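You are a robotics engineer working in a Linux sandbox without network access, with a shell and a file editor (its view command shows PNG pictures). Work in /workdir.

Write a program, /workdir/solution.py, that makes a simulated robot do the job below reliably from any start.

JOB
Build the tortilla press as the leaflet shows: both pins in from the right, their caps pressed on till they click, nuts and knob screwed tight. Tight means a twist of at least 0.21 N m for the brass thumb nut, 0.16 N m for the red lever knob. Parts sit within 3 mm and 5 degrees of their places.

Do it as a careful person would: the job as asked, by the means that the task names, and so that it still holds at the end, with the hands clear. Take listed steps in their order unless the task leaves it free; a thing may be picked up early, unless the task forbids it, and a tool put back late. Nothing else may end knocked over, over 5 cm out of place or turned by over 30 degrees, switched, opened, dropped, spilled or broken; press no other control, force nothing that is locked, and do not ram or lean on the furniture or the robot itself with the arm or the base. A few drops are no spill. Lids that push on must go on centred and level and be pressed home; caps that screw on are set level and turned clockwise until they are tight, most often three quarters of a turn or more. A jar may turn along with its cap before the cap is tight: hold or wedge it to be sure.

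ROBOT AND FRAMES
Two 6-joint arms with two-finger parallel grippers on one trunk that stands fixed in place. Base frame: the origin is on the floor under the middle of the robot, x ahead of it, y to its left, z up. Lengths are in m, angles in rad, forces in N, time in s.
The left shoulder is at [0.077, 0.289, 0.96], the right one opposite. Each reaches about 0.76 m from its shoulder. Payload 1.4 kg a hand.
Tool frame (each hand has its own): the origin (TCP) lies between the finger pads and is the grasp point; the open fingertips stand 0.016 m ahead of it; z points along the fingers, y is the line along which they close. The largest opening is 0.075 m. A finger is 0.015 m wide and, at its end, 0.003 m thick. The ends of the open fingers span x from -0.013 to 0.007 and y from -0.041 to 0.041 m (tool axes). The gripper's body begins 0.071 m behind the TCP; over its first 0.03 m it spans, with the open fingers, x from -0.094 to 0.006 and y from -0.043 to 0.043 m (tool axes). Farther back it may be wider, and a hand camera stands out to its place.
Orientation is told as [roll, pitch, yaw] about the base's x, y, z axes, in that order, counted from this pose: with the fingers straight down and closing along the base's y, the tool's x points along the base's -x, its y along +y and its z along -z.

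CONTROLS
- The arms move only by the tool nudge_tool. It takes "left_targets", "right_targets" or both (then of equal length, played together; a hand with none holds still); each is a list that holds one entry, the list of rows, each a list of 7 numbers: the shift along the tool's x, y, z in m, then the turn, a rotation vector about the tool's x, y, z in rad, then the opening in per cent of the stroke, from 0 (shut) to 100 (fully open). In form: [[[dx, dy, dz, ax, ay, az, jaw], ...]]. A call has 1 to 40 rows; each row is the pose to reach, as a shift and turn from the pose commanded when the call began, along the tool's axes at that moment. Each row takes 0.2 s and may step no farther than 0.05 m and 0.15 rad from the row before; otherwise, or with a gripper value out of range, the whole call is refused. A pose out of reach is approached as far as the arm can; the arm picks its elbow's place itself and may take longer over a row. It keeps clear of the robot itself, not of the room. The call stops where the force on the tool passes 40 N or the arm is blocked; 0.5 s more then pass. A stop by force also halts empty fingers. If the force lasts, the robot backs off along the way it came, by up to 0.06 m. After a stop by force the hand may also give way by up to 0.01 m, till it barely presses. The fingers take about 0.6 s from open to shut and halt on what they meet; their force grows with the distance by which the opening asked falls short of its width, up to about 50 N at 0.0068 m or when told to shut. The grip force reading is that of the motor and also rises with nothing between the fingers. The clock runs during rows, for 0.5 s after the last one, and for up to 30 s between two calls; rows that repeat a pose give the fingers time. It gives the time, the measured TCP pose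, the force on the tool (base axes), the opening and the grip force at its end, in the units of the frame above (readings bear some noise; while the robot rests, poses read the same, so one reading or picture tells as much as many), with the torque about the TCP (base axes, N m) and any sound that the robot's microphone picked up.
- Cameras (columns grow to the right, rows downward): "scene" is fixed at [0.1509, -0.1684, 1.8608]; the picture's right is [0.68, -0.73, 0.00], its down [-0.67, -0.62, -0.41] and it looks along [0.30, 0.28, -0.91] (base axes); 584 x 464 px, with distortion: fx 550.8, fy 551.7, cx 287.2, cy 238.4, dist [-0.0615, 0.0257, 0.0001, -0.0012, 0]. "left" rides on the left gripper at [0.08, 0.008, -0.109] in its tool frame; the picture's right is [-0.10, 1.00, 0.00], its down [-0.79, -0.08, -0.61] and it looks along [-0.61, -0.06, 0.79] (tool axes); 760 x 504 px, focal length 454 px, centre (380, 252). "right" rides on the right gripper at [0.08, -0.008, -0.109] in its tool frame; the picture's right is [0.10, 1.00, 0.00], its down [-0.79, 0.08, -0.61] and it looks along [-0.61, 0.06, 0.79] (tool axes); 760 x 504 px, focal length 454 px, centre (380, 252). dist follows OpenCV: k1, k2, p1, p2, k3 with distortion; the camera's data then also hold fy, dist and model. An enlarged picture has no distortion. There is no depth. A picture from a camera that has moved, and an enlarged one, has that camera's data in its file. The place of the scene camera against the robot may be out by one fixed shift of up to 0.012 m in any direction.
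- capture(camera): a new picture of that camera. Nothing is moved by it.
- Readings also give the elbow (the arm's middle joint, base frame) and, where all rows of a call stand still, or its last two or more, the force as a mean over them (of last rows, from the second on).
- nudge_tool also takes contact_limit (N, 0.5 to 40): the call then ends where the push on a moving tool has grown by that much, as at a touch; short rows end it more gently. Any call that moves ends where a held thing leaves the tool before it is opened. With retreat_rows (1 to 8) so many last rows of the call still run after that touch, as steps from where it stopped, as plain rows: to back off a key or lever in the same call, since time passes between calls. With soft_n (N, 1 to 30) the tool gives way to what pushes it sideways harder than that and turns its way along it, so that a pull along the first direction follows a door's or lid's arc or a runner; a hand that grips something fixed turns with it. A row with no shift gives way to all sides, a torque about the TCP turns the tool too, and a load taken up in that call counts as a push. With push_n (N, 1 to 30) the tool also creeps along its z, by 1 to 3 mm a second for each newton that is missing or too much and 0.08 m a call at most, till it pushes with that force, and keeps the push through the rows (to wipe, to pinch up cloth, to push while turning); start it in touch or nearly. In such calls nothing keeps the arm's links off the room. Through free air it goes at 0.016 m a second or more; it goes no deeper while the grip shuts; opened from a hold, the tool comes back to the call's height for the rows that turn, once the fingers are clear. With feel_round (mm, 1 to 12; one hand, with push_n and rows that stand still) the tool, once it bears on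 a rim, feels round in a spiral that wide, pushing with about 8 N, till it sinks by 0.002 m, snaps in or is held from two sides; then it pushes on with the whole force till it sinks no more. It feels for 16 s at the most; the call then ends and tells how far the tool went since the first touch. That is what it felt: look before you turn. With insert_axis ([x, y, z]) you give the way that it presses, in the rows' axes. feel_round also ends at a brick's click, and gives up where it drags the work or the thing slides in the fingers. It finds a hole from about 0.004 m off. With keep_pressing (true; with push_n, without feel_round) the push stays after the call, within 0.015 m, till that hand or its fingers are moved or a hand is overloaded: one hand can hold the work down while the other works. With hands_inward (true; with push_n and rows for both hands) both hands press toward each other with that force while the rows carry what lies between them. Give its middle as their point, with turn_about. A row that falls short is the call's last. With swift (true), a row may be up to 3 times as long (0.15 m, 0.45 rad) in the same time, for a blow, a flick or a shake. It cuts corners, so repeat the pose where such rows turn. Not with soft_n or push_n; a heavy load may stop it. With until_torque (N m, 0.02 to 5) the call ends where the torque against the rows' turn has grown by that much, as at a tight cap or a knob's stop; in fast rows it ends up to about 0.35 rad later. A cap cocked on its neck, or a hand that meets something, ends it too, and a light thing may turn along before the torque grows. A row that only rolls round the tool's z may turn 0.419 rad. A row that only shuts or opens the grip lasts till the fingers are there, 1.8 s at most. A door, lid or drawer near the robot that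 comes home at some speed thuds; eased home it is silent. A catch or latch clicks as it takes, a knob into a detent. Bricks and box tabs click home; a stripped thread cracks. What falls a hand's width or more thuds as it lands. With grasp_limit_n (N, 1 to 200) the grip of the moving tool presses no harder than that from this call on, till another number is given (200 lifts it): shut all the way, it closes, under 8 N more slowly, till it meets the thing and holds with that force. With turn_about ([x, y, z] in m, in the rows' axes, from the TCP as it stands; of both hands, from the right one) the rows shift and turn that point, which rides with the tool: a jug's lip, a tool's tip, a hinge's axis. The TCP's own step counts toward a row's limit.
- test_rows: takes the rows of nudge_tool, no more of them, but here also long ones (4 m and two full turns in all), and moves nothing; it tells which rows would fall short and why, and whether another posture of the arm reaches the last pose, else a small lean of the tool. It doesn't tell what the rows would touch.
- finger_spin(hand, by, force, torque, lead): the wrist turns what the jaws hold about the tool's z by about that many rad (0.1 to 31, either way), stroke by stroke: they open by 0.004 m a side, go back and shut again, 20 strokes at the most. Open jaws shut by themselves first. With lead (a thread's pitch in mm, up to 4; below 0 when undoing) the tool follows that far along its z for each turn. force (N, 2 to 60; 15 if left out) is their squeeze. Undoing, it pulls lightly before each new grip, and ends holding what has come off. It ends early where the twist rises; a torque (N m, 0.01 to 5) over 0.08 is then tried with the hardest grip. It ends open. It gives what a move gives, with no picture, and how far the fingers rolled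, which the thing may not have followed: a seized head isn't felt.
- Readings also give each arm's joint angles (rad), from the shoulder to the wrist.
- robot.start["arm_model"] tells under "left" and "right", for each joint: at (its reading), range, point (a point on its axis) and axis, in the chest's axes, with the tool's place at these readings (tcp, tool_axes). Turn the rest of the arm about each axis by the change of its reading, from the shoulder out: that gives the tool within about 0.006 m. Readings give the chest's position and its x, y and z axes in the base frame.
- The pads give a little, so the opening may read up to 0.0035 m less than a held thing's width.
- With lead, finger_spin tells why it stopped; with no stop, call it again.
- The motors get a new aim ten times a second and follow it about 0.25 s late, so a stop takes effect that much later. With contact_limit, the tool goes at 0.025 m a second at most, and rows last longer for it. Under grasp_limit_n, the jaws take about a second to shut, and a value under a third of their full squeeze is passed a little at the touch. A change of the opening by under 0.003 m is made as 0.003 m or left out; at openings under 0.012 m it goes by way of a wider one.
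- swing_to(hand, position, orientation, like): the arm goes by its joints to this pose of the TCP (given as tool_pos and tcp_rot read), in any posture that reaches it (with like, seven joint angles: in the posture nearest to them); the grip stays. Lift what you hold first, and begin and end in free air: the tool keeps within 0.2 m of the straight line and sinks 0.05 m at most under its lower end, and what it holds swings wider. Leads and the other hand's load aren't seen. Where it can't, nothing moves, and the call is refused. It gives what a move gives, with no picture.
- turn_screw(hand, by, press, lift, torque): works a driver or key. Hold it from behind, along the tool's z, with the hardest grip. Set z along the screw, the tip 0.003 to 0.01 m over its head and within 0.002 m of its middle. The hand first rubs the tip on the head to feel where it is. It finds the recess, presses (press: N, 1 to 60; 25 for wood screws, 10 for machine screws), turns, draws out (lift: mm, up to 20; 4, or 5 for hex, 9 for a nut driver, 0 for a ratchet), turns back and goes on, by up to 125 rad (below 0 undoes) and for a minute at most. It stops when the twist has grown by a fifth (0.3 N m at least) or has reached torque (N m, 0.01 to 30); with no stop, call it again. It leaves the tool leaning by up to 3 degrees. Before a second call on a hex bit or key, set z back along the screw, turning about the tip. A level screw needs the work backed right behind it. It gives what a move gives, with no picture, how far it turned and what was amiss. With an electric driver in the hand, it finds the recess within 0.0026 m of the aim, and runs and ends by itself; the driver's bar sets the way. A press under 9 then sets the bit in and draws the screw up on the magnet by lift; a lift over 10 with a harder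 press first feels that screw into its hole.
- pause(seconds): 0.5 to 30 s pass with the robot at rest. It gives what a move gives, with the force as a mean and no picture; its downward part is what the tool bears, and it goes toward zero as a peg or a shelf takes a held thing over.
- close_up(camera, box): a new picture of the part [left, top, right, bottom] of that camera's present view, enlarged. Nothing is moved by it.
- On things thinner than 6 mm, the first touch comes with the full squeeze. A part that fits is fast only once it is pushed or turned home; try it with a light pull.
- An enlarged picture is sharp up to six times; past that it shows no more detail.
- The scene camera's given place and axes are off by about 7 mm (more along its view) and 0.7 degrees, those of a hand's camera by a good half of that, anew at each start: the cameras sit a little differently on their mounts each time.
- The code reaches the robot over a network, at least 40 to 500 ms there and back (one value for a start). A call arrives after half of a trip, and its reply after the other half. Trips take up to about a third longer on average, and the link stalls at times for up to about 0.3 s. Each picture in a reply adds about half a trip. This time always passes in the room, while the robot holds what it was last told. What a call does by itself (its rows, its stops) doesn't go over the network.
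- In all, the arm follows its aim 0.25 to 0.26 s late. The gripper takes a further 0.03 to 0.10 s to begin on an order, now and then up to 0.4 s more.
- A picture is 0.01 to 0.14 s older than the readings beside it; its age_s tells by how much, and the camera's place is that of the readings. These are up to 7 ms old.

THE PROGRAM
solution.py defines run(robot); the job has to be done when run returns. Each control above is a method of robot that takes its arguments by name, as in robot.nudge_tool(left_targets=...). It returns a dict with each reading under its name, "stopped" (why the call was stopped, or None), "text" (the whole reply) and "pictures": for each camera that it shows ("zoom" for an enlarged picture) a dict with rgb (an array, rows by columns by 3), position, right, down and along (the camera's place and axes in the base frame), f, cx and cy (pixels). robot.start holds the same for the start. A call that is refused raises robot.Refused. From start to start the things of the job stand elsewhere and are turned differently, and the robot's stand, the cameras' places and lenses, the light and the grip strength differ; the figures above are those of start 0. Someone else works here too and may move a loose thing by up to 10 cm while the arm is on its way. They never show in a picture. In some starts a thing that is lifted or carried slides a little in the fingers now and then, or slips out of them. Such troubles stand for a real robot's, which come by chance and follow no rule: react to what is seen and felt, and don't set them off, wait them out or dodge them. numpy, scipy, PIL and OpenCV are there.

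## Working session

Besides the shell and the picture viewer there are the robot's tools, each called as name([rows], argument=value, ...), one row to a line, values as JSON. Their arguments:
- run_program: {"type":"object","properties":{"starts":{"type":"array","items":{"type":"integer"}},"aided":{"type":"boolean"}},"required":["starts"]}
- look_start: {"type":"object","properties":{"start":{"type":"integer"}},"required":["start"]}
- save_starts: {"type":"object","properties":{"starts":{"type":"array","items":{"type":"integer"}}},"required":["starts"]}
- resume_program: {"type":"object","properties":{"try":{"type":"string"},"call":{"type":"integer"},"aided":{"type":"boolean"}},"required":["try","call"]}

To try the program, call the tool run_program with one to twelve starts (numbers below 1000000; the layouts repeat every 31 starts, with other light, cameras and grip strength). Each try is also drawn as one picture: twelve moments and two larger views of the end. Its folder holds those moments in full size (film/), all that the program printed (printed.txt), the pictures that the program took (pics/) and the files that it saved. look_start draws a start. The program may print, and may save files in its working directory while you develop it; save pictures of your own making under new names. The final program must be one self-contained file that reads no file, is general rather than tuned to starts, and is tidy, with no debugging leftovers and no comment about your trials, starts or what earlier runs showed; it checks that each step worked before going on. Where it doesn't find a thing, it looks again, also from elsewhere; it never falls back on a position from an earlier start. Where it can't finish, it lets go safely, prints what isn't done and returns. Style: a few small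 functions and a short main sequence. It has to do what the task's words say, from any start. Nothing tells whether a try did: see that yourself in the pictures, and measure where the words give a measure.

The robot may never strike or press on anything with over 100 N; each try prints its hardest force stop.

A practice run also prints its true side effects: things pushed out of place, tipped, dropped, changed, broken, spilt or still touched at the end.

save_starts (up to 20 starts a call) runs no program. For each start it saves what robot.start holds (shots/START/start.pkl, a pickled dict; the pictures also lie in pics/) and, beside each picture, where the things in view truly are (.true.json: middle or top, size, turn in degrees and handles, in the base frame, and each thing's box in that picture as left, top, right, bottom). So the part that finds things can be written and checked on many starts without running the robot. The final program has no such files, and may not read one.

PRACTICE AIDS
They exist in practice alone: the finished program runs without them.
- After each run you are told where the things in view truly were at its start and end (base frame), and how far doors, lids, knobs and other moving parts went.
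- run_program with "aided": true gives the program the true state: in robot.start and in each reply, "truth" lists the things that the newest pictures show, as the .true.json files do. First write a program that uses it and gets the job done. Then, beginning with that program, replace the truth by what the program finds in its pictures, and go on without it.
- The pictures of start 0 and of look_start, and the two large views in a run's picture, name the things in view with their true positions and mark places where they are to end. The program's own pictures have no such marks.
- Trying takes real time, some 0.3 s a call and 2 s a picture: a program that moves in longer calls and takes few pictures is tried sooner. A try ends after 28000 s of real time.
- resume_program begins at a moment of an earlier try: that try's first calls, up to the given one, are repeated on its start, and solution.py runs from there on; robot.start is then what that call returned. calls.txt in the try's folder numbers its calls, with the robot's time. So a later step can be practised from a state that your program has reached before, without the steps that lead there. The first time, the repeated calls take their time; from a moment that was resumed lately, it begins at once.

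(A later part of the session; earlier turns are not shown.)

```bash
cd /workdir && ls && wc -l src/*.py
```

```text
build.py
chock.py
cmds.py
cp.py
dev.py
ed.py
exp_a.py
exp_b.py
exp_c.py
exp_d.py
exp_e.py
exp_fine.py
exp_survey.py
g_.py
guardS.pkl
lib.py
mont.py
old
ov.py
params.json
pics
runs
shots
show.py
sim.py
sims.sh
solution.py
src
start0
sum.sh
t1.py
t2.py
t3.py
t_.py
tfind.py
tfind2.py
tguard.py
tguard2.py
tguard3.py
tl.py
tp.sh
tpaint.py
tpaint2.py
tplan.py
tr.sh
ttrack.py
  103 src/a_geom.py
   67 src/b_kin.py
  146 src/c_shape.py
   92 src/d_parts.py
  248 src/e_view.py
  208 src/f_arm.py
  170 src/g_plan.py
  123 src/h_cell.py
  149 src/i_find.py
  209 src/j_hand.py
  277 src/k_join.py
   75 src/l_main.py
 1867 total
```

```bash
cd /workdir && cat src/j_hand.py
```

```text
# ---------------------------------------------------------------- picking up and putting down

def underside(kind, T):
    return place(T, kind.shape.corners)[:, 2].min()


def table_station(cell, arm, part, T):
    """The station for picking a part up from a pose, or putting it down there."""
    chocks = .0035 * (part.kind is CAP and part.cradled and T is part.pose)
    floor = underside(part.kind, T) + max(chocks, .001)
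    return Station(arm, part.kind, [pose(.03 * Z) @ T, T], cell.obstacles(part), floor)


def spot_under(part):
    """The point of the table under a part, and how far round it the table is known to be level."""
    return np.r_[place(part.pose, part.kind.centre)[:2], underside(part.kind, part.pose)], part.kind.shape.radius


def resting_places(cell, part):
    """Free poses in which the part can be put down for a while, each with an extra cost."""
    kind, plate, solids = part.kind, cell.parts["plate"], cell.obstacles(part)
    points = [point for point, size in cell.spots + [spot_under(part)] * (not part.cradled and not part.parent) if size > .6 * kind.shape.radius]
    if kind.shape.radius > .09 and not kind.is_round:
        points = [point + [x, y, 0] for point in points for x, y in product((0, -.04), (0, -.035, .035))]
    if plate in cell.built and kind is not LEVER:
        points += [place(plate.pose, [x, y, .022]) for x, y in product((-.045, -.012, .04), (-.052, .052))]
        points += [place(plate.pose, [-.045, 0, .0398])] * (kind not in (LONG_PIN, SHORT_PIN))
    for point, rest in product(points, kind.rests):
        upright = abs(rest[2, 2]) > .9
        rest = pose(point - place(rest, kind.centre) * [1, 1, 0]) @ rest
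        for k in range(1 if upright and kind.is_round else 12):
            T = spin(Z, k * np.pi / 6 + np.arctan2(*cell.base.pose[1::-1, 0]), point) @ rest
            cloud = place(T, kind.shape.skin) + MM * Z
            need = np.minimum(.7 * (cloud[:, 2] - point[2]), .007)
            if all((shape.distance(place(inv(P), cloud)) > need).all() for shape, P in nearby(solids, cloud)):
                yield 0 if upright else 2, T


def plan_fetch(cell, part, goals):
    """The first leg of the cheapest way to bring a part to one of the goals: two stations and a grasp."""
    starts = [table_station(cell, arm, part, part.pose) for arm in cell.arms]
    plans = [(0, [[start, goal]]) for start in starts for goal in goals if start.arm is goal.arm]
    if best_plan(plans)[0] > 7 and len(goals) <= 2:
        for cost, T in resting_places(cell, part):
            rests = {arm: table_station(cell, arm, part, T) for arm in cell.arms}
            plans += [(cost + 1, [[start, rests[start.arm]], [rests[goal.arm], goal]]) for start in starts for goal in goals]
    _, plan, grasps = best_plan(plans)
    if plan is None:
        raise Trouble(f"no grasp brings the {part.name} to its place")
    return *plan[1][0], grasps[0]


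def take_hold(cell, arm, part, grasp, like):
    """Closes the fingers on a part, steering by the hand's camera."""
    hold = like @ grasp.tool
    park(cell, arm.partner)
    travel(cell, arm, joints_for(arm.side, part.pose @ hold @ BACK), grasp.opening)
    arm.grasp = grasp
    for back in (.018, 0):
        if part not in look(cell, arm, part):
            part.doubt(4, 4)
            if part not in look(cell, arm, part):
                raise Trouble(f"the {part.name} is not where it was")
        if back:
            arm.settle(part.pose @ hold @ pose(-back * Z), 1.5 * MM)
    for raised in (0, .002):
        arm.settle(pose(raised * Z) @ part.pose @ hold, 1.2 * MM)
        off = twist(inv(arm.pose) @ part.pose @ hold) * [1, 0, 1, 0, 1, 0]
        arm.grasp = Grasp(hold @ inv(pose(off[:3], off[3:])), grasp.width, 0)
        arm.grip(0)
        if abs(arm.width - grasp.width + .001) < .0025:
            return
        arm.grip(grasp.opening)
    raise Trouble(f"the fingers missed the {part.name}")


def take_over(arm, part):
    """From now on the part goes with the hand that has closed on it."""
    part.attach(arm, arm.pose @ inv(arm.grasp.tool))
    part.doubt([1, .3, 1], [1, 2, 1], arm.pose @ pose(.008 * Z))
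    arm.held = part


def pick_up(cell, part, station, g):
    arm, kind = station.arm, part.kind
    take_hold(cell, arm, part, station.grasps[g], kind.likes[station.best_like(g)])
    if part.cradled:
        cell.cradles.append((CRADLES[kind], part.pose))
    elif underside(kind, part.pose) < BOARD + .01 and abs(part.pose[2, 2]) > .995:
        cell.spots.append(spot_under(part))
    take_over(arm, part)
    part.cradled, arm.carrying = False, True
    start = arm.pose
    arm.move(pose(.012 * Z) @ start, .006)
    if arm.pose[2, 3] < start[2, 3] + .004:
        let_go(cell, arm)
        raise Trouble(f"the {part.name} is stuck")
    arm.move(pose(.035 * Z) @ start, .01)
    check_load(arm)


def see_load(cell, arm):
    """Looks at how the held part sits in the fingers."""
    for _ in range(3):
        seen = look(cell, arm, arm.held)
        if arm.held in seen:
            break
        check_load(arm)
        arm.held.doubt([3, .3, 3], [1, 6, 1], arm.pose @ pose(.008 * Z))
    return seen


def as_held(station):
    """The same station for the grasp that the hand now has, which may be less roomy than the one planned."""
    arm, part = station.arm, station.arm.held
    return Station(arm, part.kind, station.poses, station.solids, station.floor,
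                   [Grasp(inv(part.local), arm.grasp.width - .008, 0)], station.force, .004)


def carry(cell, station):
    """Takes the held part to the first pose of a station, and gives the like turn of the part that suits it."""
    arm, part = station.arm, station.arm.held
    see_load(cell, arm)
    station = as_held(station)
    like = station.best_like(0)
    if like is None:
        raise Trouble(f"the {part.name} sits badly in the fingers")
    travel(cell, arm, station.q[0, like, 0])
    return part.kind.likes[like]


def let_go(cell, arm, mate=None):
    """Takes all load off the fingers, opens them and draws back."""
    part, arm.carrying = arm.held, False
    with suppress(Trouble):
        arm.follow([arm.joints])
    if part:
        part.attach(mate, part.pose, part_spread(part.kind, part.pose, 1, 1.5))
    opening, arm.held, arm.grasp = arm.grasp.opening, None, None
    arm.grip(opening)
    arm.move(arm.pose @ BACK, .012)


def put_down(cell, station):
    arm, part = station.arm, station.arm.held
    T = station.poses[-1] @ carry(cell, station)
    see_load(cell, arm)
    arm.settle(pose(.008 * Z) @ T @ inv(part.local), 1.5 * MM)
    for depth in (0, .003, .006, .009, .012):
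        arm.move(pose(-depth * Z) @ T @ inv(part.local), .004)
        if underside(part.kind, part.pose) - underside(part.kind, T) + depth > .0018:
            break
    let_go(cell, arm)
    part.doubt(2, 3)


def set_aside(cell, arm):
    """Puts the held part down wherever the grip that the hand has allows it."""
    part = arm.held
    stations = [(cost, table_station(cell, arm, part, T)) for cost, T in resting_places(cell, part)]
    plan = best_plan([(cost, [[as_held(station)]], station) for cost, station in stations])[1]
    if plan is None:
        raise Trouble(f"there is no place to put the {part.name} down")
    park(cell, arm.partner)
    put_down(cell, plan[2])


def fetch(cell, part, goals):
    """Takes a part up in a grasp that suits one of the goal stations, by way of other places if need be."""
    for _ in range(4):
        locate(cell, part)
        start, end, g = plan_fetch(cell, part, goals)
        pick_up(cell, part, start, g)
        if end in goals:
            return end
        put_down(cell, end)
    raise Trouble(f"the {part.name} could not be brought to its place")


def in_the_way(cell, part, stations):
    """The loose parts that leave no passage for a part and the hand round it, and the solids of that passage."""
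    loose = {other: [(other.kind.shape, other.pose)] for other in cell.parts.values()
             if other.known and not other.parent and other not in (cell.base, part)}
    path = [(part.kind.shape, T) for T in stations()[0].poses]
    blocking = [other for other in loose if gap_between(path, loose[other]) < .005]
    for ignored in (blocking, loose):
        _, plan, grasps = best_plan([(0, [[station]]) for station in stations(*ignored)])
        if plan:
            station, g = plan[1][0][0], grasps[0]
            hand = [solid for q in station.q[g, station.best_like(g)] for solid in arm_solids(station.arm.side, q, .04)[:4]]
            return [other for other in ignored if gap_between(path + hand, loose[other]) < .02], path + hand
    raise Trouble(f"the place of the {part.name} is out of reach")


def places_aside(cell, part, passage):
    stations = []
    for cost, T in resting_places(cell, part):
        gap = gap_between(passage, [(part.kind.shape, T)])
        for arm in cell.arms if gap > .015 else ():
            stations.append(table_station(cell, arm, part, T))
            stations[-1].cost += cost + 5 * norm(T[:2, 3] - cell.origin[:2])
    return stations


def make_room(cell, part, stations):
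    blocking, passage = in_the_way(cell, part, stations)
    for other in blocking:
        put_down(cell, fetch(cell, other, places_aside(cell, other, passage)))
```

```bash
cd /workdir && cat src/k_join.py src/l_main.py
```

```text
# ---------------------------------------------------------------- joining the parts

class Seat:
    """The place of a part on its mate, with the most force that it may take to get it there."""

    def __init__(self, part, mate, local, force, short=0.):
        self.part, self.mate, self.local, self.force = part, mate, local @ pose(short * Z), force
        self.entry = part.kind.entry - short

    def short(self, height):
        return Seat(self.part, self.mate, self.local, self.force, height)

    def pose(self, height=0.):
        return self.mate.pose @ self.local @ pose(height * Z)

    def tool(self, height, aside=(0, 0)):
        return self.pose(height) @ pose([*aside, 0]) @ inv(self.part.local)

    def lead(self):
        """The held part's leading point, in the tool's axes."""
        return place(self.part.local, self.part.kind.lead)

    def offset(self):
        """Where the part's leading point is, counted from where it belongs."""
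        return place(inv(self.pose()) @ self.part.pose, self.part.kind.lead) - self.part.kind.lead

    def match(self):
        """Gives the seat that like turn about its axis which the part has."""
        kind, T = self.part.kind, inv(self.pose()) @ self.part.pose
        roll, step = np.arctan2(T[1, 0], T[0, 0]), 2 * np.pi / len(kind.likes)
        self.local = self.local @ spin(Z, roll if kind.is_round else round(roll / step) * step)

    def least_known(self):
        """The way across the seat in which the leading point's place is known the least, and its deviation."""
        axes = frame(place(self.part.pose, self.part.kind.lead), *self.pose()[:3, 1:3].T)
        rates = (adjoint(inv(axes)) @ (self.part.rates() - self.mate.rates()))[:2]
        variances, ways = np.linalg.eigh(rates @ self.part.belief.cov @ rates.T)
        return axes[:3, :2] @ ways[:, 1], np.sqrt(variances[1])

    def holds(self, height, play=.004):
        """Whether the part sits squarely in its seat, at most this far from home."""
        if not (self.part.known and self.mate.known):
            return False
        self.match()
        offset, turn = self.offset(), twist(inv(self.pose()) @ self.part.pose)[3:]
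        return -.004 < offset[2] < height and norm(offset[:2]) < play and norm(turn) < (9 if self.part.kind.is_round else 4) * DEG

    def entered(self):
        return self.holds(self.entry - .004)

    def push(self, force):
        return wrench(place(self.part.pose, self.part.kind.centre), -force * self.pose()[:3, 2])

    def stations(self, cell, arms, entry, grasps=None):
        """A function that gives the stations at this seat, as if some parts were not there."""
        poses = [self.pose(height) for height in np.linspace(entry, 0, 3 + int(entry / .07))]
        return lambda *ignored: [Station(arm, self.part.kind, poses, cell.obstacles(self.part, *ignored), BOARD + .003,
                                         grasps, self.force) for arm in arms]


def watch(cell, arm, seat):
    """Looks with the free hand's camera at the held part and its mate, from where that tells the most."""
    watcher, part = arm.partner, seat.part
    focus = place(seat.pose(seat.entry), part.kind.lead)
    sweeps = [solid for h in (0, seat.entry / 2) for solid in arm_solids(arm.side, joints_for(arm.side, seat.tool(h)), .075)]
    subjects = [(part.kind.shape, part.pose), (seat.mate.kind.shape, seat.mate.pose)]
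    if watcher.grasp or not aim_camera(cell, watcher, focus, subjects, .3, 0, 1.5 * seat.least_known()[0], sweeps):
        return []
    return look(cell, watcher, part, focus=place(part.pose, part.kind.lead))


def approach(cell, arm, seat, gap, aside=(0, 0)):
    T = seat.tool(seat.entry + gap, aside)
    if clearance(arm, joints_for(arm.side, T), arm.width, cell.obstacles()).min() < -.004:
        raise Trouble(f"the {seat.part.name} sits badly in the fingers")
    arm.settle(T, MM, seat.lead())


def align(cell, arm, seat, views):
    """Lines the held part up with its seat, as seen from its own hand and from so many other sides or more."""
    seen = see_load(cell, arm)
    for count in range(views + 2):
        if count >= views and seat.least_known()[1] < .0007:
            break
        seen += watch(cell, arm, seat)
        if seat.part in seen and set(seen) & set(cell.built):
            approach(cell, arm, seat, .007)
    if seat.part not in seen or not (set(seen) & set(cell.built) or arm.partner.grasp):
        raise Trouble(f"the {seat.part.name} and the press do not show as expected")


def drive(arm, seat, aside=(0, 0), most=None):
    """Pushes the held part toward home in short steps, harder where it sticks; tells whether it got there."""
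    force, free = 0, arm.torque
    while (height := seat.offset()[2]) > .0008:
        entering = height > seat.entry - .004
        if height > seat.entry - .03 and not force:
            arm.steer(seat.tool(height, aside), seat.lead())
        step = min(height + .001, .003 if entering else .006)
        arm.follow([joints_for(arm.side, seat.tool(height - step, aside))], push=seat.push(force))
        check_load(arm, .1)
        if entering and norm(arm.torque - free) > .3:
            return False
        if height - seat.offset()[2] > .3 * step:
            force = max(force - 1, 0)
        elif force >= (2 if entering else most or seat.force):
            return height < .0025
        else:
            force += 1 + force // 3
    return True


def peck(cell, arm, seat, most=None):
    """Tries to get the held part into its seat, a little to the side where it does not go in at once."""
    for count, aside in enumerate(np.r_[np.zeros((2, 2)), place(spin(Z, np.arange(8) * 2.4), .0015 * X)[:, :2]]):
        align(cell, arm, seat, 1 if count else 2)
        approach(cell, arm, seat, .004, aside)
        drive(arm, seat, aside, most)
        cell.base.doubt([.7, .7, 0], [0, 0, .3])
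        check_load(arm, .5)
        see_load(cell, arm)
        if seat.offset()[2] < .002 or seat.offset()[2] < seat.entry - .004 and drive(arm, seat, aside, most):
            return
        arm.move(seat.tool(seat.entry + .007), .008)
        check_load(arm, .5)
    raise Trouble(f"the {seat.part.name} does not go into its place")


def bring(cell, seat, arms):
    """Clears the way to a seat and brings the part before it; gives the arm that holds it."""
    stations = seat.stations(cell, arms, seat.entry + .02)
    make_room(cell, seat.part, stations)
    goal = fetch(cell, seat.part, stations())
    seat.local = seat.local @ carry(cell, goal)
    return goal.arm


def place_part(cell, seat):
    arm = bring(cell, seat, cell.arms)
    peck(cell, arm, seat)
    let_go(cell, arm, seat.mate)


def regrasp(cell, seat, arms):
    """Grips a part that sticks in its seat, in a way that lets the hand get it home; a pin by its head."""
    kind = seat.part.kind
    seat.match()
    stations = seat.stations(cell, arms, max(seat.offset()[2], 0), HEAD_GRASPS if kind is LONG_PIN else None)()
    for station in stations if kind.torque else ():
        station.favour_long_strokes()
    _, plan, grasps = best_plan([(0, [[station]]) for station in stations])
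    if plan is None:
        raise Trouble(f"the {seat.part.name} is out of reach")
    station, g = plan[1][0][0], grasps[0]
    take_hold(cell, station.arm, seat.part, station.grasps[g], kind.likes[station.best_like(g)])
    return station.arm


def fit_pin(cell, seat):
    """The long pin is carried by its shaft, where it balances, and gripped anew for the second half of its way."""
    if not seat.entered():
        place_part(cell, seat.short(.085 * (seat.part.kind is LONG_PIN)))
    if seat.offset()[2] > .002:
        arm = regrasp(cell, seat, cell.arms)
        take_over(arm, seat.part)
        see_load(cell, arm)
        drive(arm, seat)
        let_go(cell, arm, seat.mate)


def press_together(cell, arm, seat):
    """Presses the cap on ever harder till it clicks, with the other hand pushing back on the pin."""
    brace, stay, force = arm.partner, arm.partner.joints, 0
    while force < seat.force and cell.clicks() == cell.caps():
        force += 3
        brace.follow([stay] * 2, push=-seat.push(force))
        arm.follow([joints_for(arm.side, seat.tool(seat.offset()[2] - MM))] * 2, push=seat.push(force))
    for force in range(force - 4, -4, -4):
        for hand, way in ((arm, 1), (brace, -1)):
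            hand.follow([hand.joints], push=seat.push(way * max(force, 0)))


def press_cap(cell, seat, pin):
    arm = cell.arms[int(cell.base.pose[1, 1] < 0)]
    if seat.entered():
        take_over(regrasp(cell, seat, [arm]), seat.part)
    else:
        make_room(cell, pin.part, pin.stations(cell, [arm.partner], 0, HEAD_GRASPS))
        align(cell, bring(cell, seat, [arm]), seat, 2)
    regrasp(cell, pin, [arm.partner])
    if not seat.entered():
        peck(cell, arm, seat.short(.003), 4)
    press_together(cell, arm, seat)
    let_go(cell, arm, seat.mate)
    for force in (2, 4):
        arm.partner.follow([arm.partner.joints], push=pin.push(force))
    let_go(cell, arm.partner)


def fit_cap(cell, seat):
    """The click tells that the cap is fast; the pin is left pushed home."""
    if cell.clicks() == cell.caps():
        press_cap(cell, seat, Seat(seat.mate, seat.mate.parent, seat.mate.local, seat.force))
    if cell.clicks() == cell.caps():
        raise Trouble(f"the {seat.part.name} has not clicked")
    seat.part.attach(seat.mate, seat.pose(), spread(.3, .5))
    seat.mate.doubt([0, 0, 2], 0, seat.mate.pose)


def free_turn(cell, arm, seat, way):
    """How far the hand can turn round a part in its seat, from where it first gripped it."""
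    angles = way * np.arange(45) * .08
    q = joints_for(arm.side, seat.part.pose @ spin(Z, angles) @ arm.grasp.tool)
    gaps = clearance(arm, q, arm.grasp.width + .008, cell.obstacles(seat.part) + arm.partner.solids()).min(1)
    free = (room(q - arm.errors[0]) > .13) & (gaps > min(gaps[0], 0) - .0005)
    return angles[np.argmin(np.r_[free[1:], False])]


def go_back(arm, part, angle, first):
    """Opens the fingers, turns back round the part and grips it again."""
    angles = np.r_[angle, np.linspace(angle, first, int(abs(first - angle) / .12) + 2), first]
    arm.follow(joints_for(arm.side, part.pose @ spin(Z, angles) @ arm.grasp.tool), arm.grasp.width + .008)
    arm.grip(0)


def stroke(arm, seat, angle, turn):
    """Turns the part clockwise with a light push, and gives the twist that this takes in the end."""
    part, turns = seat.part, np.linspace(0, turn, int(turn / .11) + 2)[1:]
    sunk = min(turn * PITCH / (2 * np.pi), max(seat.offset()[2], 0))
    poses = spin(Z, angle - turns)
    poses[:, 2, 3] = -sunk * turns / turn
    arm.follow(joints_for(arm.side, part.pose @ poses @ arm.grasp.tool), push=seat.push(2), rest=3)
    if abs(arm.width - arm.grasp.width + .001) > .004 or arm.miss(part.pose @ poses[-1] @ arm.grasp.tool) > .007:
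        raise Trouble(f"the fingers have lost the {part.name}")
    part.attach(seat.mate, seat.pose(seat.offset()[2] - sunk), spread([.3, .3, 1.2], .3))
    return arm.torque @ seat.pose()[:3, 2]


def tighten(cell, arm, seat, angle, twists, pace):
    """Turns stroke by stroke, in short ones once the twist rises, till that is well above what the part needs."""
    part, need = seat.part, seat.part.kind.torque
    for count in range(200):
        idle = np.clip(np.median(twists), .06, .15)
        if count > 1 and np.mean(twists[-2:]) > idle + 1.6 * need or count > 9 and np.mean(twists[-10:]) > idle + 1.15 * need:
            return angle
        if count % 5 == 1:
            look(cell, arm, part)
        first, last = (free_turn(cell, arm, seat, way) for way in (1, -1))
        if angle < last + .25 or not count and len(twists) > 1:
            go_back(arm, part, angle, first)
            angle = first
        slack = max(seat.offset()[2] - .0025, 0) * 2 * np.pi / PITCH
        turn = max(min(slack + (.06 if max(twists[-2:]) > idle + .07 else pace), angle - last), .03)
        twists.append(stroke(arm, seat, angle, turn))
        angle -= turn
    raise Trouble(f"the {part.name} does not get tight")


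def centre_lever(cell, arm):
    """Swings the lever by its knob to the middle of its play."""
    for _ in range(2):
        aside = (inv(cell.base.pose) @ arm.pose @ inv(arm.grasp.tool))[1, 3]
        arm.move(pose(-aside * cell.base.pose[:3, 1]) @ arm.pose)


def screw_on(cell, seat):
    """Sets a part on its thread and tightens it, then tries its tightness with a new grip."""
    if not seat.entered():
        place_part(cell, seat.short(THREAD))
        seat.part.doubt([0, 0, 2], 0)
    arm, angle, twists = regrasp(cell, seat, cell.arms), 0, [0]
    for pace in (.25, .1):
        angle = tighten(cell, arm, seat, angle, twists, pace)
    if seat.part.kind is KNOB:
        look(cell, arm, seat.part)
        centre_lever(cell, arm)
    let_go(cell, arm)
# ---------------------------------------------------------------- the job

def across(x, y, z):
    """The seat of a pin whose head is at this point on the right."""
    return frame(np.array([x, y, z]) * MM, X, -Y)


def cap_seat(pin):
    return pose((CAP.entry - pin.entry) * Z, np.pi * X)


STEPS = [("plate", "base", pose([0, 0, .0303]), 4, place_part),
         ("long pin", "base", across(95, -85, 42.1), 4, fit_pin),
         ("first cap", "long pin", cap_seat(LONG_PIN), 27, fit_cap),
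         ("block", "plate", pose([.0261, 0, .0398]), 20, place_part),
         ("fork", "base", pose([-.11, 0, .0303]), 10, place_part),
         ("first nut", "base", pose([-.11, .068, .0423]), 3, screw_on),
         ("second nut", "base", pose([-.11, -.068, .0423]), 3, screw_on),
         ("lever", "fork", pose([0, 0, .0742]), 4, place_part),
         ("short pin", "fork", across(0, -30, 75.5), 4, fit_pin),
         ("second cap", "short pin", cap_seat(SHORT_PIN), 27, fit_cap),
         ("knob", "lever", pose([.2287, 0, .0121]), 3, screw_on)]


def verify(cell, seat):
    """Looks whether a part has stayed in its place, and from then on counts it as part of the press."""
    part = seat.part
    for built in cell.built[1:]:
        built.doubt(.4, .15)
    if not inspect(cell, part, seat.pose()[:3, 3] if part.kind.is_round else None):
        raise Trouble(f"the {part.name} does not show in its place")
    if not seat.holds(.0025, .004 if part.kind.is_round else .002):
        raise Trouble(f"the {part.name} is not home")
    info = inv(spread(.7, .3))
    cell.belief.update(np.eye(len(cell.belief.cov))[part.slot], info, info @ twist(inv(part.local) @ seat.local))
    cell.built.append(part)


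def free_hands(cell, seat):
    for arm in cell.arms:
        if arm.held and not (arm.held is seat.part and seat.entered()):
            set_aside(cell, arm)
        elif arm.grasp:
            let_go(cell, arm, seat.mate)


def do_step(cell, seat, join):
    """Joins a part to the press; after any trouble, frees the hands, finds the press again and starts over."""
    for attempt in range(6):
        try:
            if attempt:
                free_hands(cell, seat)
                locate(cell, cell.base)
                locate(cell, seat.part)
            join(cell, seat)
            return verify(cell, seat)
        except Trouble as trouble:
            print(f"{seat.part.name}: {trouble}")
    with suppress(Trouble):
        free_hands(cell, seat)
    raise Trouble(f"the {seat.part.name} could not be fitted")


def run(robot):
    cell = Cell(robot)
    try:
        survey(cell)
        for name, mate, local, force, join in STEPS:
            if cell.parts[name] not in cell.built:
                do_step(cell, Seat(cell.parts[name], cell.parts[mate], local, force), join)
    except Trouble as trouble:
        print(f"Stopped: {trouble}. Not done:", ", ".join(name for name, *_ in STEPS if cell.parts[name] not in cell.built))
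    for arm in cell.arms:
        with suppress(Trouble):
            park(cell, arm)
```

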